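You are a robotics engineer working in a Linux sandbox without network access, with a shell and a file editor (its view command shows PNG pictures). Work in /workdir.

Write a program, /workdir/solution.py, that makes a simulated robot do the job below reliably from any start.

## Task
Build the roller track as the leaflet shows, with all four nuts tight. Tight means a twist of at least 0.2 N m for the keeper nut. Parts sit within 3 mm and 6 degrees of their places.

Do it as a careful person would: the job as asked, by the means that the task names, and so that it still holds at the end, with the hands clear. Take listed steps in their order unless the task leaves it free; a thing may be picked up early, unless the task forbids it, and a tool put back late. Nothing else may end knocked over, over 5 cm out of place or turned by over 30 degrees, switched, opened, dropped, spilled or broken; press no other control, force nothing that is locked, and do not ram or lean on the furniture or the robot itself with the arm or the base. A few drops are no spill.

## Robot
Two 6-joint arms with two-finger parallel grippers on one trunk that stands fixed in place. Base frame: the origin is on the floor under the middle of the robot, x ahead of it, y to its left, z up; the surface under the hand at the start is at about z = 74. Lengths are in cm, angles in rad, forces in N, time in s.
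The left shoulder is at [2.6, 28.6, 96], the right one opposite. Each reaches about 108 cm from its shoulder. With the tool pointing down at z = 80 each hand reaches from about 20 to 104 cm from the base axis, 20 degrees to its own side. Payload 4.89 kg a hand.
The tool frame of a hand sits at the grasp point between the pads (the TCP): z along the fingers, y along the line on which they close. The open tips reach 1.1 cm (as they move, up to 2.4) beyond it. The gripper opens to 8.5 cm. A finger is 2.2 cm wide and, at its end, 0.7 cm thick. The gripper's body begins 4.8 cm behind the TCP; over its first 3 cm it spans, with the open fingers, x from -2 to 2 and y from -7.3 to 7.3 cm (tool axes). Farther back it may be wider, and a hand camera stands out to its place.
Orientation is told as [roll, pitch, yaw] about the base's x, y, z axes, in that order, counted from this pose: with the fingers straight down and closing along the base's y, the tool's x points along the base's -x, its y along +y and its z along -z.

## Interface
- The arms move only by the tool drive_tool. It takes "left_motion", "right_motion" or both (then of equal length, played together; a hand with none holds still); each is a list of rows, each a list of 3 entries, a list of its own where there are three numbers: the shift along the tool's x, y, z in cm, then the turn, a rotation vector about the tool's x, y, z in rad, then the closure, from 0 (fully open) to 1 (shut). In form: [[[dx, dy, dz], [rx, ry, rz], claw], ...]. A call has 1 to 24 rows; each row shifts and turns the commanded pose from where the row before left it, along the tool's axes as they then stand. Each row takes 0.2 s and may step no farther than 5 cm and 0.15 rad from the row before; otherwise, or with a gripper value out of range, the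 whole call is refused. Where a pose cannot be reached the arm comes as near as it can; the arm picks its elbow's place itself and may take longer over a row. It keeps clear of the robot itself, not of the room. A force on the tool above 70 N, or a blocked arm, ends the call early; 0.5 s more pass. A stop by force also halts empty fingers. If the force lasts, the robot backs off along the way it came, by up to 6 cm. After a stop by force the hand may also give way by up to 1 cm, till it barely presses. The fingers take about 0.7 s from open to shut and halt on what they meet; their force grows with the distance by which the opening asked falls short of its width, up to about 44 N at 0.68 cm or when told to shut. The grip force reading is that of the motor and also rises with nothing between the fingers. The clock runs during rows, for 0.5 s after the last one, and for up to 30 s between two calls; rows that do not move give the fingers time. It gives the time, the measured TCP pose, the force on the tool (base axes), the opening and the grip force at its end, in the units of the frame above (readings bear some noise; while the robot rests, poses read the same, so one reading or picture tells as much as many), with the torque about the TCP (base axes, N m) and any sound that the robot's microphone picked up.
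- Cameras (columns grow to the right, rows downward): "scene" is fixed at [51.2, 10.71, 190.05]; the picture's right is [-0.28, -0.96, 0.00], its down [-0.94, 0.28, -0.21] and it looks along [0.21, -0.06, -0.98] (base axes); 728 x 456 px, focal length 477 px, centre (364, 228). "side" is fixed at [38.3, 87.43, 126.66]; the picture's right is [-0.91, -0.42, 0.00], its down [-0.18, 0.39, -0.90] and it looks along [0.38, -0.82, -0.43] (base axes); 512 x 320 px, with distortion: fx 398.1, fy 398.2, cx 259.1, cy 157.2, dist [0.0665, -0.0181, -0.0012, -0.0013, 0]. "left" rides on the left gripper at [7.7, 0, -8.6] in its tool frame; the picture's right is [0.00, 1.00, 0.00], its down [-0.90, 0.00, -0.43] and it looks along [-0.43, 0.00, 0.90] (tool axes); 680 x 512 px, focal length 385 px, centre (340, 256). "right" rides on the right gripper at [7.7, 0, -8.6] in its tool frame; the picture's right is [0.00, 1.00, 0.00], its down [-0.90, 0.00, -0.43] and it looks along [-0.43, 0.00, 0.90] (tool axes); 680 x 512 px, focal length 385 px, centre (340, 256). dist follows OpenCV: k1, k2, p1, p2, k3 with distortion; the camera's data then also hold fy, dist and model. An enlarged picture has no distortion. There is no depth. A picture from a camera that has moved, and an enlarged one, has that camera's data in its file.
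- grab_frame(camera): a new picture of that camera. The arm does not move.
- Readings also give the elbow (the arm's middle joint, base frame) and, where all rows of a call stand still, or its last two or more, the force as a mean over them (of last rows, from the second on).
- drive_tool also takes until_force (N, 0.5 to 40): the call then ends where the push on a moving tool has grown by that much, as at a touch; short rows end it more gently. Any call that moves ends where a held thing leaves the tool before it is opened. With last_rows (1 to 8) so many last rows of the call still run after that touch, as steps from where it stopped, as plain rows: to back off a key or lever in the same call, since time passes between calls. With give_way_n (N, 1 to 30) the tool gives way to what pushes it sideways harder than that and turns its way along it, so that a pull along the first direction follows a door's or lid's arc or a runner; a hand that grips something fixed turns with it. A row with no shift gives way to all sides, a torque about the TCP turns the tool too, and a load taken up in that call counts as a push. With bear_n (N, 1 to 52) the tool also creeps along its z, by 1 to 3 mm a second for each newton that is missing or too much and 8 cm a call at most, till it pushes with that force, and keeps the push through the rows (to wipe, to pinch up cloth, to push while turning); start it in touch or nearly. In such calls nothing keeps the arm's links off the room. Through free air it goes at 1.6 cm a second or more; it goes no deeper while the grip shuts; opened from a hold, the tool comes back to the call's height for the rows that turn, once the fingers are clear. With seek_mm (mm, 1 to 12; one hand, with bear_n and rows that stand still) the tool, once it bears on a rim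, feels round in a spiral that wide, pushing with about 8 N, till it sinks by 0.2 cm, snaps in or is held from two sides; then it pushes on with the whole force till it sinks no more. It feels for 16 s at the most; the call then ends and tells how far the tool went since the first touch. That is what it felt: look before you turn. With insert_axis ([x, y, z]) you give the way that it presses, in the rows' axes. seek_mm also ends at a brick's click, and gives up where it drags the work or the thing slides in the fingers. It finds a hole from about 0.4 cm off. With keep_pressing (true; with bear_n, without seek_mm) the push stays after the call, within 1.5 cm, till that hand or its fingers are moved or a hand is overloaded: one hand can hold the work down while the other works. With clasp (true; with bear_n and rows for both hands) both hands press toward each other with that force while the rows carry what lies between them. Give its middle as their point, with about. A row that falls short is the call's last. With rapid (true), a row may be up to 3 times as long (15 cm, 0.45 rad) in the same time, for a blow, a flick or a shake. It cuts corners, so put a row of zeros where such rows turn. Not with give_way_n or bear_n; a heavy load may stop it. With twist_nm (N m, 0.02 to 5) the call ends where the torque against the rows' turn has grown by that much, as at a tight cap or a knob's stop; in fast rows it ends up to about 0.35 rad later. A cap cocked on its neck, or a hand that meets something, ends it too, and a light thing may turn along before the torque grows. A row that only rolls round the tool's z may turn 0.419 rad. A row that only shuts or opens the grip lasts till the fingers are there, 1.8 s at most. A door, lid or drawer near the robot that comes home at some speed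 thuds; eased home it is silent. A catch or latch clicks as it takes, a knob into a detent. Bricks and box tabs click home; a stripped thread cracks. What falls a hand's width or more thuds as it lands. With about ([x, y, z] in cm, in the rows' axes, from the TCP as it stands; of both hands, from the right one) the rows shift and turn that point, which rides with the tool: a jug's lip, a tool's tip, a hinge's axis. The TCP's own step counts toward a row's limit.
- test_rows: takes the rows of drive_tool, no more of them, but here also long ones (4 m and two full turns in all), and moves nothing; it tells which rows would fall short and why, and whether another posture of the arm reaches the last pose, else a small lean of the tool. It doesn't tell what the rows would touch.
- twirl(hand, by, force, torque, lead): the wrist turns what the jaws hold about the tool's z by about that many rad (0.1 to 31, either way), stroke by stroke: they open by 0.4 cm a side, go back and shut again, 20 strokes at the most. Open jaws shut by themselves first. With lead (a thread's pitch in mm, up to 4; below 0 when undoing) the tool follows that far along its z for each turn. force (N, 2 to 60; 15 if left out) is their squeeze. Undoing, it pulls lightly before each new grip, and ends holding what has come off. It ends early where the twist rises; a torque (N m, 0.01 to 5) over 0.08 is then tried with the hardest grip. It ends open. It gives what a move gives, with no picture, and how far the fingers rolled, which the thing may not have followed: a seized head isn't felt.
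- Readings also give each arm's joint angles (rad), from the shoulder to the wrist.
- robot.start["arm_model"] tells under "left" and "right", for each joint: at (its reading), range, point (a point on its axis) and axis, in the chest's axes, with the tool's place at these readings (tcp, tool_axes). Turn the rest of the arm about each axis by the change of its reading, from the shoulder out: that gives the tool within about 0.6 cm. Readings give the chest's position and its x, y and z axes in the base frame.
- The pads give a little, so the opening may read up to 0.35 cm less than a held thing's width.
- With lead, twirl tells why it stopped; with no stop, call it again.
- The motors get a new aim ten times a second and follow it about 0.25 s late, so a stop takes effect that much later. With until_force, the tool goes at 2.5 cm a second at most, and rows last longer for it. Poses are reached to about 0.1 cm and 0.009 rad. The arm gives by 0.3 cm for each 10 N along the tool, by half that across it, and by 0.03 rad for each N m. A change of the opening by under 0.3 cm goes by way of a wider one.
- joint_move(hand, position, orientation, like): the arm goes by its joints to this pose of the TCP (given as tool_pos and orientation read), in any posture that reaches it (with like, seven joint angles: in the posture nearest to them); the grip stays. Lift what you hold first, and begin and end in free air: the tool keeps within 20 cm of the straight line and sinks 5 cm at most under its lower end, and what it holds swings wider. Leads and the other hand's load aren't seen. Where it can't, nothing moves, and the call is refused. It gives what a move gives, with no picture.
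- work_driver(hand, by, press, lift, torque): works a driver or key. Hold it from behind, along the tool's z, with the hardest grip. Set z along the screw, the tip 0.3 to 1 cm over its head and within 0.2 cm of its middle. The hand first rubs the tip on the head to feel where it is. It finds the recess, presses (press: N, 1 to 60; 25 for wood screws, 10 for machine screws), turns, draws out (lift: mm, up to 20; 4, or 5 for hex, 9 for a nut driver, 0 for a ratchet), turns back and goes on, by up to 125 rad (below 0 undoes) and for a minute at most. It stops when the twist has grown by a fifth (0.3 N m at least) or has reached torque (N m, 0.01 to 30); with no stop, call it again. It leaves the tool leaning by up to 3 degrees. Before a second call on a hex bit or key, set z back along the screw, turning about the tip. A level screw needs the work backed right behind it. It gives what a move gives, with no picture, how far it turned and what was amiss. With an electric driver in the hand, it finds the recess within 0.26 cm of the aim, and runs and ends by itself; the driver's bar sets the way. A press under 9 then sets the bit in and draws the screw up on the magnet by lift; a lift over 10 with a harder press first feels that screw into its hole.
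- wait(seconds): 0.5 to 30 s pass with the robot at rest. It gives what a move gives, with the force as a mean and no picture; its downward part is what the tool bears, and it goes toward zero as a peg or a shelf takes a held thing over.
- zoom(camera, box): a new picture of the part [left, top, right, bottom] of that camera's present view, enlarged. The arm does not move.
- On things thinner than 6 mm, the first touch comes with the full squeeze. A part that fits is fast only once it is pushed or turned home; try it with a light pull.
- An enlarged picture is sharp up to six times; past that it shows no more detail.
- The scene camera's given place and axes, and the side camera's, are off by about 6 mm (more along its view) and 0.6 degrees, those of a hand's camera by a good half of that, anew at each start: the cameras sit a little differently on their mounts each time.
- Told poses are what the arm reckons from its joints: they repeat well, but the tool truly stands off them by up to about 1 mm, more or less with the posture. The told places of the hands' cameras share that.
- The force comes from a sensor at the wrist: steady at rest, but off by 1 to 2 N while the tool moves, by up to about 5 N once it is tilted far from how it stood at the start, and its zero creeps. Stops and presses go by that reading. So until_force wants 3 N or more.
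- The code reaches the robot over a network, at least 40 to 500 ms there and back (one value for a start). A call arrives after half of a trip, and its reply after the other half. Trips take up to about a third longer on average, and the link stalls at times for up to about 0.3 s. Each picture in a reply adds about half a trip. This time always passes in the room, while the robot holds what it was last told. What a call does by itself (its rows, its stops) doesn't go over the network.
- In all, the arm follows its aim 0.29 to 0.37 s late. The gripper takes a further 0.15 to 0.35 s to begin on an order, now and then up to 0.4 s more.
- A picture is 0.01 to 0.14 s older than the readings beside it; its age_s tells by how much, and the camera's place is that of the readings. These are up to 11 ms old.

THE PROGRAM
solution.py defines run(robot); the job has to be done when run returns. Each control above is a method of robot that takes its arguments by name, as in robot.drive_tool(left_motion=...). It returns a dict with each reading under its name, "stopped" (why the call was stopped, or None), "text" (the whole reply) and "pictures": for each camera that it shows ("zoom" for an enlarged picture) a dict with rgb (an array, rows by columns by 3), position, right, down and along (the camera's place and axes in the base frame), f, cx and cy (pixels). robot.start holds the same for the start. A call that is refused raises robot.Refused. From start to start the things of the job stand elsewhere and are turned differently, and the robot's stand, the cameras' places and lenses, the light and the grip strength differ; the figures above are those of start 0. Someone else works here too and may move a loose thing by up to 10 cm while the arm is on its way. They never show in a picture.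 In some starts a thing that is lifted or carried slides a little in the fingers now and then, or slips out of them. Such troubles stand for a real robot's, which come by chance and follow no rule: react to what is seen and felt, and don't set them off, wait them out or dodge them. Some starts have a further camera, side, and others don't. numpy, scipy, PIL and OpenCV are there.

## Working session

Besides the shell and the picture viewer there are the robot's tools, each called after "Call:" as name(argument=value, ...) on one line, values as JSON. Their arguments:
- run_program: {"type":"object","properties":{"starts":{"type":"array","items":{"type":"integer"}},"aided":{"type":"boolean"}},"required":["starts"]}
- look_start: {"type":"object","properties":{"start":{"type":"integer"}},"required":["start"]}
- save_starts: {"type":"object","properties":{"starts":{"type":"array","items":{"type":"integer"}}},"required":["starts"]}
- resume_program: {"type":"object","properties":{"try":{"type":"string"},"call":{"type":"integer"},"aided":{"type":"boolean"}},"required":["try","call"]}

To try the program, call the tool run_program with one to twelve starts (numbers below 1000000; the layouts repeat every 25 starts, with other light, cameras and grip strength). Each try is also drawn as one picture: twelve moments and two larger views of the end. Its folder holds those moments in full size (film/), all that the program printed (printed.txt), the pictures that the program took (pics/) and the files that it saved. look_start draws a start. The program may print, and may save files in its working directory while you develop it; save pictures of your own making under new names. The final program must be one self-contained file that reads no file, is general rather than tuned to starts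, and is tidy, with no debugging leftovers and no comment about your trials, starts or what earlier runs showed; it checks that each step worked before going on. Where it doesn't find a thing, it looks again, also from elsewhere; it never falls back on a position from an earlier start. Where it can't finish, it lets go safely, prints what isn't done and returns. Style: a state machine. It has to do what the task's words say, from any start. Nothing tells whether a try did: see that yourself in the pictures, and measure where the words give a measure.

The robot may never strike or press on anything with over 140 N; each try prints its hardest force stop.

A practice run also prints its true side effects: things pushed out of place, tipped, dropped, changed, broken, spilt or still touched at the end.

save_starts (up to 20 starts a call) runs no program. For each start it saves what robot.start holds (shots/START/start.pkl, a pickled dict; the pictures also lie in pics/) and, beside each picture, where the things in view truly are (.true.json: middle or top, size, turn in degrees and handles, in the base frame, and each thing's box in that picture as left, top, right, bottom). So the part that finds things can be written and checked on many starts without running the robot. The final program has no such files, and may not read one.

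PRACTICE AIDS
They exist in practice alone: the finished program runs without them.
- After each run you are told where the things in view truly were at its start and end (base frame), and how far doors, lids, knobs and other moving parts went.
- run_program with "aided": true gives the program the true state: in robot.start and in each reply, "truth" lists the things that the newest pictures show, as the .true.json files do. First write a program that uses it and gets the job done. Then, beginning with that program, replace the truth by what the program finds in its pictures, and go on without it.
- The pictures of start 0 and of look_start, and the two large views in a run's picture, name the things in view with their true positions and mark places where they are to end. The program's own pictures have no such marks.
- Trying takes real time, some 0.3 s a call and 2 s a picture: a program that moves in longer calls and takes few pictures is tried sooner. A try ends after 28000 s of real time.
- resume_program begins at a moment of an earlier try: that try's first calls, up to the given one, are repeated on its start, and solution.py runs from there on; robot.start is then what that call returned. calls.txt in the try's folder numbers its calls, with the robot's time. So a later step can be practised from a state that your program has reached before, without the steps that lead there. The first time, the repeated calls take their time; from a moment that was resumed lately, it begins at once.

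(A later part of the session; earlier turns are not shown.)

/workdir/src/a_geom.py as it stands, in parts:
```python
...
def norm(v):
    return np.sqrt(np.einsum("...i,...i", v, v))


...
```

```bash
cd /workdir && grep -h "truth-fit" -B1 runs/009_*/trace.txt | grep -v "^--" | paste - - | python -c "
import sys,re,numpy as np,collections
S=collections.defaultdict(list)
for l in sys.stdin:
    m=re.match(r'\s*held (\w+ \w+) ([\d.]+) shift (\[.*?\]) turn (\[.*?\])\s+truth-fit (\[.*?\]) truth-expected (\[.*?\]) tilt (\S+)',l)
    if not m: continue
    k,me,sh,tu,tf,te,ti=m.groups(); sh,tu,tf,te=map(eval,(sh,tu,tf,te))
    S[k].append(tf)
    if np.linalg.norm(tf)>0.3 or np.linalg.norm(te)>0.35 or abs(tu[1])>0.06: print(k,me,'shift',np.round(sh,2),'turn',round(tu[1],2),'t-f',tf,'t-e',te,ti)
for k,v in S.items(): print(k,len(v),np.median(v,0),np.percentile(np.abs(v),90,0))
"
```

```text
keeper bar 0.91 shift [-0.03 -0.01  0.58] turn 0.11 t-f [-0.03, 0.1, -0.08] t-e [-0.06, 0.09, 0.5] 6
bearing block 0.97 shift [ 0.06 -0.01  0.42] turn 0.41 t-f [-0.1, -0.07, -0.49] t-e [-0.04, -0.08, -0.07] 0
bearing block 0.1 shift [0. 0. 0.] turn 0.0 t-f [-0.08, -0.04, -0.49] t-e [-0.08, -0.04, -0.49] 24
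bearing block 0.98 shift [ 0.01 -0.    0.03] turn 0.0 t-f [-0.05, -0.04, -0.53] t-e [-0.04, -0.04, -0.5] 24
keeper bar 1.05 shift [ 0.24 -0.01 -0.06] turn 0.0 t-f [-0.38, 0.08, -0.23] t-e [-0.14, 0.07, -0.29] 0
keeper bar 0.98 shift [-0.36  0.01  0.21] turn 0.03 t-f [0.01, 0.01, -0.31] t-e [-0.35, 0.03, -0.1] 1
keeper bar 0.95 shift [-0.42 -0.    0.56] turn 0.06 t-f [-0.31, 0.03, -0.21] t-e [-0.72, 0.03, 0.35] 0
keeper bar 1.02 shift [ 0.05 -0.   -0.02] turn 0.01 t-f [-0.39, 0.07, -0.23] t-e [-0.34, 0.06, -0.25] 3
keeper nut 0.97 shift [-0.03  0.01  0.05] turn 0.01 t-f [0.05, 0.03, -0.33] t-e [0.02, 0.04, -0.28] 0
length stop 0.94 shift [-0.24 -0.04  0.33] turn 0.02 t-f [0.05, 0.0, -0.02] t-e [-0.2, -0.04, 0.31] 0
bearing block 0.75 shift [-0.12 -0.    0.5 ] turn -0.01 t-f [0.11, -0.01, -0.29] t-e [-0.0, -0.01, 0.21] 0
keeper nut 1.06 shift [-0.01  0.    0.02] turn -0.01 t-f [0.24, -0.06, -0.18] t-e [0.23, -0.06, -0.16] 0
keeper bar 0.84 shift [0.13 0.04 0.54] turn 0.03 t-f [1.92, -0.04, -0.26] t-e [2.05, 0.0, 0.27] 2
keeper bar 0.99 shift [-0.01  0.   -0.02] turn 0.0 t-f [1.95, -0.03, -0.22] t-e [1.95, -0.03, -0.23] 3
keeper bar 0.89 shift [ 0.08 -0.02  0.22] turn 0.09 t-f [1.95, -0.04, -0.31] t-e [2.03, -0.06, -0.09] 6
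keeper bar 0.95 shift [-0.02 -0.    0.02] turn 0.0 t-f [1.93, -0.04, -0.3] t-e [1.9, -0.04, -0.28] 1
keeper bar 0.89 shift [-0.02  0.    0.46] turn 0.09 t-f [1.96, -0.07, -0.63] t-e [1.94, -0.06, -0.16] 6
keeper bar 0.96 shift [-0.08 -0.02 -0.02] turn -0.01 t-f [2.15, -0.02, -0.63] t-e [2.07, -0.04, -0.66] 1
keeper bar 0.99 shift [0.47 0.   0.1 ] turn 0.07 t-f [1.63, -0.02, -0.53] t-e [2.1, -0.02, -0.44] 6
keeper bar 0.9 shift [-0.04  0.04  0.04] turn 0.01 t-f [1.83, -0.08, -0.08] t-e [1.8, -0.05, -0.04] 0
keeper bar 0.96 shift [0.01 0.   0.02] turn 0.0 t-f [1.74, -0.04, -0.11] t-e [1.75, -0.04, -0.09] 0
keeper bar 0.91 shift [-0.08 -0.03  0.22] turn 0.07 t-f [1.88, -0.01, -0.07] t-e [1.81, -0.05, 0.14] 5
keeper bar 0.99 shift [0.05 0.   0.02] turn 0.0 t-f [1.8, -0.09, -0.07] t-e [1.85, -0.09, -0.06] 0
keeper bar 0.9 shift [ 0.1  -0.    0.24] turn 0.06 t-f [1.67, -0.01, -0.24] t-e [1.77, -0.01, -0.0] 5
keeper bar 0.96 shift [0.07 0.   0.03] turn 0.0 t-f [1.6, 0.04, -0.3] t-e [1.67, 0.04, -0.27] 1
bearing block 0.97 shift [ 0.13 -0.    0.33] turn 0.41 t-f [0.01, 0.0, -0.42] t-e [0.14, -0.0, -0.09] 0
bearing block 0.1 shift [0. 0. 0.] turn 0.0 t-f [-0.03, 0.07, -0.4] t-e [-0.03, 0.07, -0.4] 23
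bearing block 1.06 shift [0.01 0.02 0.02] turn 0.0 t-f [-0.04, -0.02, -0.4] t-e [-0.03, -0.01, -0.38] 23
bearing block 124 [ 0.01  -0.01  -0.085] [0.11 0.08 0.18]
track roller 58 [ 0.    0.   -0.09] [0.093 0.063 0.173]
keeper bar 51 [ 0.03 -0.01 -0.13] [1.92 0.08 0.3 ]
keeper nut 34 [ 0.04 -0.02 -0.13] [0.154 0.077 0.2  ]
guide roller 28 [ 0.01   0.01  -0.085] [0.06  0.05  0.123]
length stop 15 [ 0.    0.02 -0.06] [0.09 0.1  0.1 ]
```

```bash
cd /workdir; ls; ls runs; wc -l src/*.py dev/*.py; cat build.sh
```

```text
build.sh
dev
pics
runs
shots
solution.py
src
start0
002_start0
003_start0
004_start0
004_start25
005_start0
006_start1
006_start10
006_start11
006_start12
006_start13
006_start2
006_start3
006_start4
006_start5
006_start6
006_start7
006_start9
007_start0
007_start1
009_start25
009_start27
009_start28
009_start29
009_start36
009_start37
009_start39
009_start42
009_start43
009_start44
   186 src/a_geom.py
   192 src/b_models.py
   210 src/c_sight.py
   115 src/d_find.py
   132 src/e_arm.py
   165 src/f_world.py
   226 src/g_spot.py
   224 src/h_plan.py
   404 src/i_job.py
   100 dev/ba.py
    24 dev/ba2.py
    35 dev/ba3.py
    44 dev/ba4.py
    47 dev/base.py
    18 dev/chk.py
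    74 dev/core.py
    23 dev/d1.py
    24 dev/d2.py
    25 dev/d3.py
    24 dev/d4.py
    45 dev/d5.py
    66 dev/dims.py
    57 dev/dry.py
    20 dev/e1.py
    33 dev/e2.py
    34 dev/e3.py
    47 dev/e4.py
    77 dev/lib.py
    16 dev/montage.py
     7 dev/p1.py
    19 dev/p2.py
     7 dev/pk.py
    22 dev/pv.py
    22 dev/rl.py
     8 dev/s1.py
    14 dev/s10.py
    27 dev/s2.py
    29 dev/s3.py
    13 dev/s4.py
    11 dev/s5.py
    15 dev/s6.py
    16 dev/s7.py
    17 dev/s8.py
     7 dev/s9.py
    25 dev/t1.py
    20 dev/t10.py
    17 dev/t11.py
    11 dev/t12.py
    16 dev/t13.py
    12 dev/t2.py
    20 dev/t3.py
    11 dev/t4.py
    17 dev/t5.py
    17 dev/t6.py
     8 dev/t7.py
    14 dev/t8.py
    19 dev/t9.py
   105 dev/trace.py
    37 dev/tri.py
  3270 total
#!/bin/bash
# build.sh [final | extra python line...]
cd /workdir
if [ "$1" = final ]; then cat src/*.py > solution.py; else cat src/*.py dev/trace.py > solution.py; for l in "$@"; do echo "$l" >> solution.py; done; fi
python -c "import ast;ast.parse(open('solution.py').read())" && wc -l solution.py
```

```bash
cd /workdir; cat src/a_geom.py src/b_models.py src/c_sight.py
```

```text
import collections
import copy
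import functools
import itertools
import math

import cv2
import numpy as np

cv2.setNumThreads(1)

# ----------------------------------------------------------------------------------------------
# Geometry. A pose is a 4 x 4 matrix; lengths are in cm.
# ----------------------------------------------------------------------------------------------

X, Y, Z = np.eye(3)


def pose(position=(0, 0, 0), rotation=None):
    T = np.eye(4)
    T[:3, 3] = position
    if rotation is not None:
        T[:3, :3] = rotation
    return T


def rot(vector):
    return cv2.Rodrigues(np.array(vector, float))[0]


def rotvec(R):
    return cv2.Rodrigues(np.array(R[:3, :3], float))[0].ravel()


def swing(a, b):
    """The least rotation that takes the direction a to b."""
    axis = np.cross(a, b)
    return rot((unit(axis) if norm(axis) > 1e-9 else Y) * math.atan2(norm(axis), a @ b))


def turn(vector):
    return pose(rotation=rot(vector))


def inv(T):
    return np.linalg.inv(T)


def apply(T, points):
    """Points moved by a pose, or by each of an array of poses."""
    shift = T[:3, 3] if T.ndim == 2 else T[:, None, :3, 3]
    return np.asarray(points, float) @ np.swapaxes(T[..., :3, :3], -1, -2) + shift


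def shifted(T, vector):
    T = T.copy()
    T[..., :3, 3] += vector
    return T


def norm(v):
    return np.sqrt(np.einsum("...i,...i", v, v))


def unit(v):
    return v / np.maximum(norm(v), 1e-9)[..., None]


def angle_between(A, B):
    """The angle of the turn from one pose to another."""
    return math.acos(np.clip((np.sum(A[:3, :3] * B[:3, :3]) - 1) / 2, -1, 1))


def box(x, y, z):
    """A box between the given (low, high) limits."""
    limits = np.array([x, y, z], float)
    return limits.mean(1), abs(limits[:, 1] - limits[:, 0]) / 2, (False, False, False)


def rod(x, y, z, radius):
    """A cylinder; the coordinate that is given as (low, high) limits is its axis."""
    is_round = tuple(np.isscalar(v) for v in (x, y, z))
    centre, half, _ = box(*[(v - radius, v + radius) if np.isscalar(v) else v for v in (x, y, z)])
    return centre, half, is_round


def circle(centre, half, axis, side, step):
    """Points, tangents and outward directions of one rim of a cylinder."""
    u, v = np.eye(3)[(axis + 1) % 3], np.eye(3)[(axis + 2) % 3]
    radius = half @ u
    a = np.linspace(0, 2 * np.pi, max(12, int(2 * np.pi * radius / step)), endpoint=False)[:, None]
    out = np.cos(a) * u + np.sin(a) * v
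    along = side * np.eye(3)[axis]
    return centre + radius * out + half * along, np.cross(along, out), out, np.tile(along, (len(a), 1))


def segment(a, b, step):
    """Points and tangents along a straight edge, without its very ends."""
    a, b = np.array(a, float), np.array(b, float)
    n = max(2, int(norm(b - a) / step))
    s = (np.arange(n)[:, None] + 1) / (n + 1)
    return a + s * (b - a), np.tile(unit(b - a), (n, 1))


class Shape:
    """A union of boxes and cylinders, with bores; it knows the edges that it shows to an eye."""

    def __init__(self, solids, step=0.2, bores=(), lines=None):
        self.centre, self.half, self.round = (np.array(v) for v in zip(*solids))
        self.is_round = self.round.any(1)
        self.radius = (self.half * self.round).max(1)
        self.step = step
        self.low, self.high = (self.centre - self.half).min(0), (self.centre + self.half).max(0)
        self.reach = norm(np.maximum(-self.low, self.high))
        self.hulls = []
        edges = []
        for centre, half, is_round in solids:
            rims = self._rims(centre, half, is_round)
            self.hulls.append(np.vstack([rim[0] for rim in rims]) if any(is_round) else
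                              centre + half * np.array(list(itertools.product((-1, 1), repeat=3))))
            edges += [self._creases(*rim) for rim in rims]
        if lines is not None:
            edges = [segment(a, b, step) for a, b in lines]
        for bore in bores:
            edges += [rim[:2] for rim in self._rims(*bore)]
        self.points, self.tangents = (np.vstack(v) for v in zip(*edges))
        self.corners = np.vstack(self.hulls)

    def _rims(self, centre, half, is_round):
        if any(is_round):
            return [circle(centre, half, is_round.index(False), side, self.step) for side in (-1, 1)]
        rims = []
        for axis, s, t in itertools.product(range(3), (-1, 1), (-1, 1)):
            e, u, v = np.eye(3)[axis], s * np.eye(3)[(axis + 1) % 3], t * np.eye(3)[(axis + 2) % 3]
            points, tangents = segment(centre + half * (u + v - e), centre + half * (u + v + e), self.step)
            rims.append((points, tangents, np.tile(u, (len(points), 1)), np.tile(v, (len(points), 1))))
        return rims

    def _creases(self, points, tangents, u, v):
        """Keeps the parts of an edge that are neither buried nor flush with a neighbouring solid."""
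        filled = sum((self.distance(points + 0.02 * (s * u + t * v)) < 0).astype(int)
                     for s in (-1, 1) for t in (-1, 1))
        return points[filled % 2 == 1], tangents[filled % 2 == 1]

    def distance(self, points, which=slice(None)):
        """Signed distance of points from the surface."""
        d = points[:, None] - self.centre[which]
        rounded = self.round[which]
        radial = np.sqrt(((d * rounded) ** 2).sum(2)) - self.radius[which]
        q = np.where(rounded, -1e3, abs(d) - self.half[which])
        radial = np.where(self.is_round[which], radial, -1e3)
        outside = np.sqrt((np.maximum(q, 0) ** 2).sum(2) + np.maximum(radial, 0) ** 2)
        return (outside + np.minimum(np.maximum(q.max(2), radial), 0)).min(1)

    def hides(self, eye, points, shrink=0.015):
        """Which of the points lie behind (or in) the shape, seen from the eye."""
        ray = (points - eye).T.copy()[:, None]
        ray = np.where(abs(ray) < 1e-9, 1e-9, ray)
        start, half, rounded = (v.T.copy()[..., None] for v in (eye - self.centre, self.half - shrink, self.round))
        middle, spread = -start / ray, half / abs(ray)
        enter, leave = (middle - spread).max(0), (middle + spread).min(0)
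        k = self.is_round
        if k.any():
            flat, offset = ray * rounded.compress(k, 1), (start * rounded).compress(k, 1)
            qa, qb = (flat ** 2).sum(0), (flat * offset).sum(0)
            disc = qb ** 2 - qa * ((offset ** 2).sum(0) - (self.radius[k, None] - shrink) ** 2)
            root = np.sqrt(np.maximum(disc, 0))
            enter[k] = np.maximum(enter[k], (-qb - root) / qa)
            leave[k] = np.where(disc > 0, np.minimum(leave[k], (-qb + root) / qa), -1)
        return ((enter < leave) & (enter < 1) & (leave > 0)).any(0)

    def edges(self, eye):
        """Points and tangents of the creases and of the cylinders' outlines, hidden ones included."""
        parts = [(self.points, self.tangents)]
        for k in np.flatnonzero(self.is_round):
            axis = 1.0 - self.round[k]
            towards = (eye - self.centre[k]) * self.round[k]
            ratio = self.radius[k] / max(norm(towards), 1e-6)
            if ratio < 0.9:
                towards = unit(towards)
                across = np.cross(axis, towards) * math.sqrt(1 - ratio ** 2)
                for side in (-1, 1):
                    middle = self.centre[k] + self.radius[k] * (ratio * towards + side * across)
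                    half = self.half[k] * axis
                    parts.append(segment(middle - half, middle + half, max(self.step, norm(half) / 12)))
        return (np.vstack(v) for v in zip(*parts))


# ----------------------------------------------------------------------------------------------
# Models. The plate's frame lies on the table, with x along the rollers and y towards the guide pins.
# ----------------------------------------------------------------------------------------------

TABLE_HEIGHT = 74.0
SIDES = (-1, 1)


def walls(x, y, half_x, half_y, thick, z):
    """Four walls round a rectangular hole."""
    return [solid for s in SIDES for solid in (
        box((x + s * half_x, x + s * (half_x + thick)), (y - half_y - thick, y + half_y + thick), z),
        box((x - half_x, x + half_x), (y + s * half_y, y + s * (half_y + thick)), z))]


def plate_solids():
    yield box((-8, 8), (-18.95, 18.95), (0.15, 1))
    yield from walls(0, -16.2, 2.05, 0.85, 0.49, (1, 2.95))
    for s in SIDES:
        yield box((s * 5.16, s * 7.64), (-13.48, 13.48), (1, 2.78))
        yield rod(s * 3.4, 16.5, (1, 4), 0.9)
        yield rod(s * 3.4, 16.5, (4, 8.08), 0.49)
        for y in (-7.5, 0, 7.5):
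            yield from walls(s * 6.4, y, 0.85, 1.35, 0.39, (2.78, 3.75))
        for t in SIDES:
            yield rod(s * 6.4, t * 12, (2.78, 5), 0.9)
            yield rod(s * 6.4, t * 12, (5, 6.82), 0.4)
            yield rod(s * 6.7, t * 17.58, (1, 1.14), 0.71)


def wood_solids():
    """The rollers' rack and the stop's holder."""
    yield from walls(8.35, -27.92, 2.08, 0.88, 0.8, (0, 2))
    for s in SIDES:
        x = (1.5 + s * 2.92, 1.5 + s * 4.1)
        yield box(x, (23.24, 42.64), (0, 0.75))
        yield box((-1.42, 4.42), (32.94 + s * 6.9, 32.94 + s * 8.25), (0, 0.3))
        for y in (-9.3, -5.8, -1.75, 1.75, 5.8, 9.3):
            yield box(x, (32.56 + y, 33.32 + y), (0.75, 1.3))


PLATE = Shape(list(plate_solids()))
WOOD = Shape(list(wood_solids()), 0.3)

# The leaflet's stand, from the middle of its lower edge: a sheet that leans back.
LEAFLET = Shape([box((0.57 * z, 19), (-21, 21), (z - 1, z)) for z in range(1, 27)], 0.7, lines=[
    ((0, -21, 0.2), (0, 21, 0.2)), ((15, -21, 26.3), (15, 21, 26.3)),
    *[((0, s * 21, 0.2), (15, s * 21, 26.3)) for s in SIDES]])

# The table's top, and the room's walls and door frame, which hem it in: (low, high) in x and y.
TABLE_TOP = np.array([(-25.5, -66.5), (44, 66.5)])
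ROOM = np.array([[(44.5, -200), (200, 200)], [(-200, -200), (200, -69.5)], [(-200, -200), (-49, -58)]])


class Kind:
    """A kind of part. Its frame has the plate's axes when it is in place.

    half: half its size; axis: the axis that it is round about; flips: axes of half turns that leave
    it alike; ups: what may point up when it lies loose; seats: its places; entry: how far it slides home;
    pinches: axes that the fingers may close along; depths: how far their tips may reach past its middle;
    offsets: where along its length they may take it."""

    def __init__(self, name, shape, half, axis, flips, ups, seats, entry, pinches, depths, offsets=(0,)):
        self.name, self.shape, self.half, self.axis = name, shape, np.array(half), axis
        self.flips = [np.eye(4)] + [turn(np.pi * flip) for flip in flips]
        self.rests = [pose(abs(up) @ self.half * Z, swing(up, Z)) for up in ups]
        self.seats = [pose(seat) for seat in seats]
        self.entry, self.pinches, self.depths, self.offsets = entry, pinches, depths, offsets
        self.is_long = max(half) > 5
        lattice = np.array(list(itertools.product(*[np.linspace(-h, h, 1 + math.ceil(h / 0.16)) for h in half])))
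        depth = shape.distance(lattice)
        self.skin = np.random.default_rng(0).permutation(lattice[(depth < 0.08) & (depth > -0.25)])[:1500]

    def is_upright_round(self, T):
        return self.axis is not None and abs(T[2, self.axis]) > 0.7

    def yaws(self, rest):
        """Turns about the vertical that make the part look different."""
        if self.is_upright_round(rest):
            return np.zeros(1)
        span = np.pi if self.apart(rest, turn(np.pi * Z) @ rest)[1] < 0.01 else 2 * np.pi
        step = np.clip(0.5 / (abs(rest[:2, :3]) @ self.half).max(), 0.05, 0.27)
        return np.linspace(0, span, round(span / step), endpoint=False)

    def likenesses(self, T):
        """Poses that look the same as T; a round part that lies keeps its y axis about level."""
        if self.axis is None:
            return T @ np.array(self.flips)
        axis, spins = np.eye(3)[self.axis], np.arange(0, 360, 15)
        if not self.is_upright_round(T):
            T = T @ turn(math.atan2(-T[2, 1], T[2, :3] @ np.cross(axis, Y)) * axis)
            spins = np.r_[-30:31:6, 150:211:6]
        return T @ np.array([turn(a * axis) @ flip for a in np.radians(spins) for flip in self.flips])

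    def nearest(self, goal, T):
        """The likeness of the goal that is turned least from T."""
        goals = [goal @ flip for flip in self.flips]
        if self.axis is not None:
            goals = [pose(G[:3, 3], swing(T[:3, self.axis], G[:3, self.axis]) @ T[:3, :3]) for G in goals]
        return min(goals, key=lambda G: angle_between(G, T))

    def apart(self, A, B):
        """Distance and angle between two poses, likeness allowed for."""
        return norm(A[:3, 3] - B[:3, 3]), angle_between(self.nearest(A, B), B)


def block_shape():
    """A brass block with a slot along x; the slot has a faceted bottom and a flared mouth."""
    half = [(0.3, 0.02), (0.54, 0.27), (0.54, 0.87), (0.7, 1.085), (1.28, 1.085), (1.28, -1.08)]
    profile = half + [(-y, z) for y, z in half[::-1]]
    lines = [((-0.785, *p), (0.785, *p)) for p in profile]
    lines += [((s * 0.785, *p), (s * 0.785, *q)) for s in SIDES for p, q in zip(profile, np.roll(profile, 1, 0))]
    cheeks = [box((-0.785, 0.785), (s * y, s * 1.28), (0, z)) for s in SIDES for y, z in half[2:4]]
    return Shape([box((-0.785, 0.785), (-1.28, 1.28), (-1.08, 0.02)), *cheeks], 0.1, lines=lines)


BLOCK = Kind("bearing block", block_shape(),
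             half=(0.8, 1.3, 1.1), axis=None, flips=[Z], ups=[Z, X, Y, -Z],
             seats=[(s * 6.4, y, 3.9) for s in SIDES for y in (-7.5, 0, 7.5)], entry=1.0,
             pinches=[X, Y], depths=np.arange(-0.75, 0.9, 0.15))
ROLLER = Kind("track roller",
              Shape([rod((-4.92, 4.92), 0, 0, 1.9), *[rod((s * 4.9, s * 7.17), 0, 0, 0.5) for s in SIDES]], 0.12),
              half=(7.2, 1.9, 1.9), axis=0, flips=[Z], ups=[Z],
              seats=[(0, y, 4.38) for y in (-7.5, 0, 7.5)], entry=1.15,
              pinches=[Y], depths=(0.25, 0.5, 0.8, 1.2), offsets=range(-4, 5))
BAR = Kind("keeper bar", Shape([box((-1.09, 1.09), (-13.49, 13.49), (-0.5, 0.47))], 0.15,
                               [rod(0, s * 12, (-0.5, 0.47), 0.47) for s in SIDES]),
           half=(1.1, 13.5, 0.5), axis=None, flips=[X, Y, Z], ups=[Z],
           seats=[(s * 6.4, 0, 5.5) for s in SIDES], entry=2.0,
           pinches=[X], depths=np.arange(-0.1, 0.4, 0.12), offsets=np.arange(-8, 9, 2))
NUT = Kind("keeper nut", Shape([rod(0, 0, (-0.33, 0.76), 1.25), rod(0, 0, (-0.75, -0.33), 0.8)], 0.08,
                               [rod(0, 0, (-0.75, 0.76), 0.43)]),
           half=(1.3, 1.3, 0.75), axis=2, flips=[], ups=[Z, X, -Z],
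           seats=[(s * 6.4, t * 12, 6.75) for s in SIDES for t in SIDES], entry=1.0,
           pinches=[Y], depths=np.arange(-0.3, 0.5, 0.15))
GUIDE = Kind("guide roller", Shape([rod(0, 0, (-1.95, 1.95), 1.4)], 0.1, [rod(0, 0, (-1.95, 1.95), 0.53)]),
             half=(1.4, 1.4, 2.0), axis=2, flips=[X], ups=[Z, X],
             seats=[(s * 3.4, 16.5, 6.0) for s in SIDES], entry=4.2,
             pinches=[Y], depths=(-0.9, -0.5, -0.1, 0.3, 0.7))
STOP = Kind("length stop", Shape([box((-1.95, 1.95), (-0.775, 0.775), (-3.68, 3.7))], 0.15),
            half=(2.0, 0.8, 3.75), axis=None, flips=[X, Y, Z], ups=[Z, Y, X],
            seats=[(0, -16.2, 4.75)], entry=2.0,
            pinches=[X, Y], depths=(-2.2, -1.5, -0.8, -0.3, 0, 0.3, 0.6), offsets=(-2, 0, 2))
KINDS = (BLOCK, ROLLER, BAR, NUT, GUIDE, STOP)  # in the leaflet's order

# The hand, in the tool's frame.
FULL_OPENING = 8.5
DOWN = np.diag([-1.0, 1.0, -1.0])
MOUNT = pose((7.69, 0, -8.6), rot(-0.444 * Y) @ rot(np.pi / 2 * Z))

# The edges of the open fingers that the hand's camera sees best.
FINGER_EDGES = Shape([box((-0.1, 0.1), (-0.1, 0.1), (20, 20.1))], 0.1, lines=[
    (np.multiply(a, (1, s, 1)), np.multiply(b, (1, s, 1))) for s in SIDES for a, b in (
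        ((1.1, 4.4, 0.6), (1.1, 4.4, -2.5)), ((1.1, 4.915, 0.6), (1.1, 4.915, -2.5)),
        ((1.1, 4.35, 0.79), (1.1, 4.9, 0.79)), ((1.1, 4.35, -2.605), (1.1, 4.9, -2.605)),
        ((0.6, 4.27, 1.165), (-0.7, 4.27, 1.165)), ((-1.11, 4.27, 0.5), (-1.11, 4.27, -2.3)))])


def finger_tip(opening):
    """How far the finger tips reach beyond the TCP."""
    return math.sqrt(5.7 ** 2 - (opening / 2 - 0.53) ** 2) - 3.26


def hand_solids(opening, sweep=0.0):
    """The fingers, which may sweep outward by so much, and the body."""
    w, tip = opening / 2, finger_tip(opening)
    for s in SIDES:
        yield box((-1.1, 1.1), (s * w, s * (w + sweep + 0.7)), (tip - 3.8, tip))
        yield box((-0.85, 0.85), (s * (w + sweep + 0.7), s * (w + sweep + 1.45)), (tip - 3.8, tip - 0.75))
        yield box((-1.4, 1.4), (s * w, s * (w + sweep + 3.3)), (tip - 6, tip - 3.8))
    yield box((-2, 2), (-7.3, 7.3), (-10.3, -4.9))
    yield box((-3.8, 3.8), (-3.8, 3.8), (-20, -10.3))
    yield box((-5.5, -3.1), (-1.6, 1.6), (-12.5, -8.6))


@functools.lru_cache(None)
def hand_shape(opening):
    return Shape(list(hand_solids(opening)), 5)


@functools.lru_cache(None)
def hand_points(opening, sweep=0.0):
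    """Points on the undersides and flanks of the hand and of its camera."""
    points = []
    for centre, half, _ in [*hand_solids(opening, sweep), box((6.3, 10), (-1.4, 1.4), (-12, -8.5))]:
        spacing = 0.5 if half[1] < 0.7 else 1.3 if centre[2] > -12 else 2.6
        x, y = (np.linspace(-1, 1, 1 + math.ceil(2 * h / spacing)) for h in half[:2])
        points += [centre + half * (u, v, 1) for u in x for v in y]
        points += [centre + half * (u, v, z) for u in SIDES for v in SIDES for z in (-1, 0, 0.5)]
    return np.array(points)


# ----------------------------------------------------------------------------------------------
# Pictures, and fitting the edges of a shape to them.
# ----------------------------------------------------------------------------------------------

def sample(image, pixels):
    """Bilinear values of an image at an array of (column, row) places."""
    flat = pixels.reshape(-1, 2).astype(np.float32)
    padded = np.vstack([flat, np.zeros((512 - len(flat) % 512, 2), np.float32)]).reshape(-1, 512, 2)
    values = cv2.remap(image, padded, None, cv2.INTER_LINEAR, borderMode=cv2.BORDER_REPLICATE)
    return values.reshape(-1, *image.shape[2:])[:len(flat)].reshape(*pixels.shape[:-1], *image.shape[2:])


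class Sight:
    """One picture, with the pose of its camera and the bodies that may stand in the way."""

    def __init__(self, picture, camera, blockers=(), arm=None):
        self.rgb = np.ascontiguousarray(picture["rgb"], np.uint8)
        self.size = np.array(self.rgb.shape[1::-1])
        self.f = picture["f"]
        self.centre = np.array([picture["cx"], picture["cy"]]) - 0.5
        self.camera = camera
        self.blockers = list(blockers)
        self.arm = arm
        self.tool = arm.tool if arm else None
        self.colours = None

    @property
    def eye(self):
        return self.camera[:3, 3]

    def bare(self):
        """The same picture, with nothing taken to stand in the way."""
        twin = copy.copy(self)
        twin.blockers = []
        return twin

    def project(self, points):
        local = (points - self.eye) @ self.camera[:3, :3]
        return self.centre + self.f * local[..., :2] / np.maximum(local[..., 2:], 0.5)

    def scale(self, point):
        """Pixels per cm at a point."""
        return self.f / max((point - self.eye) @ self.camera[:3, 2], 3.0)

    def onto(self, pixels, height):
        """Where the rays through the pixels meet a level plane."""
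        rays = np.concatenate([(pixels - self.centre) / self.f, np.ones(pixels.shape[:-1] + (1,))], -1)
        rays = rays @ self.camera[:3, :3].T
        return self.eye + rays * (height - self.eye[2]) / np.minimum(rays[..., 2:], -1e-3)

    def frames(self, pixels, margin=3):
        inside = (pixels > margin) & (pixels < self.size - 1 - margin)
        return inside[..., 0] & inside[..., 1]

    def sees(self, points, others=()):
        """Which points are in the picture with neither a blocker nor one of the others before them."""
        seen = self.frames(self.project(points))
        rays = unit(points - self.eye)
        for shape, T in [*self.blockers, *others]:
            towards = T[:3, 3] - self.eye
            near = seen & (towards @ towards - (rays @ towards) ** 2 < (shape.reach + 0.1) ** 2)
            if near.any():
                seen[near] = ~shape.hides(-towards @ T[:3, :3], (points[near] - T[:3, 3]) @ T[:3, :3], -0.04)
        return seen

    def cover(self, bodies, grow=0):
        """A mask of the pixels that show one of the bodies, or lie that close to one."""
        mask = np.zeros(self.rgb.shape[:2], np.uint8)
        for shape, T in bodies:
            for hull in shape.hulls:
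                points = apply(T, hull)
                if ((points - self.eye) @ self.camera[:3, 2]).min() > 0.5:
                    cv2.fillConvexPoly(mask, cv2.convexHull(np.round(self.project(points)).astype(np.int32)), 1)
        return cv2.dilate(mask, np.ones((2 * grow + 1,) * 2))

    def outline(self, shape, T, others=(), limit=900):
        """Visible edge points of a shape (base frame), their pixels and their normals in the picture."""
        eye = apply(inv(T), self.eye)
        points, tangents = shape.edges(eye)
        keep = np.flatnonzero(self.frames(self.project(apply(T, points))))
        keep = keep[::1 + len(keep) // (2 * limit)]
        keep = keep[~shape.hides(eye, points[keep])]
        points, tangents = apply(T, points[keep]), tangents[keep] @ T[:3, :3].T
        keep = self.sees(points, others) & (norm(np.cross(tangents, unit(points - self.eye))) > 0.2)
        points, tangents = points[keep], tangents[keep]
        pixels = self.project(points)
        along = unit(self.project(points + 0.01 * tangents) - pixels)
        return points, pixels, along[:, ::-1] * (-1, 1)

    @functools.lru_cache(7)
    def tone(self, level):
        """The picture's logarithm, halved in size so many times."""
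        if level:
            return cv2.pyrDown(self.tone(level - 1))
        return cv2.GaussianBlur(cv2.LUT(self.rgb, np.log(np.arange(30, 286, dtype=np.float32))), (0, 0), 0.6)

    @functools.lru_cache(3)
    def tensor(self, level):
        """The products xx, xy and yy of the tone's slopes, summed over the colours."""
        gx, gy = (cv2.Sobel(self.tone(level), -1, *d, scale=1 / 8) for d in ((1, 0), (0, 1)))
        return cv2.merge([cv2.transform(a * b, np.ones((1, 3))) for a, b in ((gx, gx), (gx, gy), (gy, gy))])

    def steps(self, pixels, normals, reach):
        """The three clearest steps of tone along each normal: their offsets and weights.

        A step counts only as far as it lasts, so seams and scratches are passed over."""
        level = max(0, math.ceil(math.log2(reach / 7)))
        n = math.ceil(2 * reach / 2 ** level) + 1
        s = np.arange(-n - 5, n + 6) * 0.5
        line = pixels[:, None] / 2 ** level + s[:, None] * normals[:, None]
        aside = 1.3 * normals[:, None, ::-1] * (-1, 1)
        profile = sum(sample(self.tone(level), line + k * aside) for k in (-1, 0, 1)) / 3
        narrow = profile[:, 6:-4] - profile[:, 4:-6]
        slope = norm(narrow)
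        lasting = ((profile[:, 10:] - profile[:, :-10]) * unit(narrow)).sum(2)
        before, here, after = slope[:, :-2], slope[:, 1:-1], slope[:, 2:]
        height = np.minimum(3 * here, lasting[:, 1:-1]) * (here >= before) * (here > after)
        offset = s[6:-6] + 0.25 * np.clip((before - after) / np.minimum(before - 2 * here + after, -1e-9), -2, 2)
        best = np.argsort(-height, 1)[:, :3]
        weight = np.clip((np.take_along_axis(height, best, 1) - 0.05) / 0.25, 0, 1)
        return np.take_along_axis(offset, best, 1) * 2 ** level, weight

    def edginess(self, pixels, normals, level):
        """How well the picture shows an edge with that normal at each pixel, from -1 to 1."""
        xx, xy, yy = np.moveaxis(sample(self.tensor(level), pixels / 2 ** level), -1, 0)
        nx, ny = normals.T.astype(np.float32)
        across = np.maximum(xx * nx * nx + 2 * xy * nx * ny + yy * ny * ny, 0)
        lead = np.sqrt(across) - np.sqrt(np.maximum(xx + yy - across, 0))
        return lead / (abs(lead) + 0.06)

    def leverage(self, points, normals, frame):
        """Pixels that each edge point moves along its normal per small shift and turn in a frame."""
        local = (points - self.eye) @ self.camera[:3, :3]
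        depth = local[:, 2:]
        slope = np.hstack([normals, -(normals * local[:, :2]).sum(1, keepdims=True) / depth]) * self.f / depth
        slope = slope @ self.camera[:3, :3].T @ frame[:3, :3]
        return np.hstack([slope, np.cross(apply(inv(frame), points), slope)])


def twist(step):
    return pose(step[:3], rot(step[3:]))


def settle(leverage, offsets, weights, reach, stiffness, strayed):
    """The step that best brings edge points onto steps of tone, held back by a prior."""
    step = np.zeros(leverage.shape[1])
    rows = np.arange(len(offsets))
    for width in (0.7, 0.5, 0.35, 0.25, 0.2, 0.2):
        miss = (offsets - (leverage @ step)[:, None]) / np.maximum(width * reach, 0.6)[:, None]
        trust = weights / (1 + miss ** 2) ** 2
        choice = trust.argmax(1)
        weighted = leverage.T * (trust[rows, choice] / np.maximum(0.3 * reach, 1) ** 2)
        step = np.linalg.solve(weighted @ leverage + np.diag(stiffness),
                               weighted @ offsets[rows, choice] - stiffness * strayed)
    return step


def fit(shape, T, sights, freedom, slack, axes=None, others=()):
    """Moves a shape from the pose T till its edges match the pictures.

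    freedom: how far it may plausibly shift along and turn about the given axes; slack: cm it may be off."""
    frame = pose(T[:3, 3], axes)
    start = inv(frame) @ T
    strayed = np.zeros(6)
    for share in (1, 0.5, 0.25, 0.12):
        terms = []
        for sight in sights:
            points, pixels, normals = sight.outline(shape, T, others)
            if len(points) > 8:
                reach = max(2.0, share * slack * sight.scale(points.mean(0)))
                terms.append((sight.leverage(points, normals, frame), *sight.steps(pixels, normals, reach),
                              np.full(len(points), reach)))
        if not terms:
            break
        strayed += settle(*map(np.concatenate, zip(*terms)), 1 / np.array(freedom) ** 2, strayed)
        T = frame @ twist(strayed) @ start
    return T


def support(shape, T, sights, others=(), within=0.05):
    """The share of a shape's visible edge points that lie on a step of tone."""
    met = [np.zeros(3)]
    for sight in sights:
        points, pixels, normals = sight.outline(shape, T, others)
        if len(points) > 8:
            reach = max(1.2, within * sight.scale(points.mean(0)))
            offsets, weights = sight.steps(pixels, normals, reach + 1)
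            met.append((np.minimum(2 * weights, 1) * (abs(offsets) < reach)).max(1))
    return float(np.concatenate(met).mean())


def lock_on(shape, T, sights, shifts, others=()):
    """Of the given shifts of a shape, the one under which its edges show best, with its score."""
    scores, count = np.zeros(len(shifts)), 1
    for sight in sights:
        points, _, normals = sight.outline(shape, T, others, limit=150)
        if len(points) > 8:
            spacing = np.sort(norm(shifts - shifts[0]))[1] * sight.scale(points.mean(0))
            level = int(np.clip(round(math.log2(spacing / 1.5)), 0, 4))
            scores += sight.edginess(sight.project(points + shifts[:, None]), normals, level).sum(1)
            count += len(points)
    return scores.max() / count, shifted(T, shifts[scores.argmax()])


def grid(reach, spacing, u=X, v=Y):
    """Shifts on a square grid in the plane of u and v."""
    s = np.arange(-round(reach / spacing), round(reach / spacing) + 1) * spacing
    return (s[:, None, None] * u + s[None, :, None] * v).reshape(-1, 3)
```

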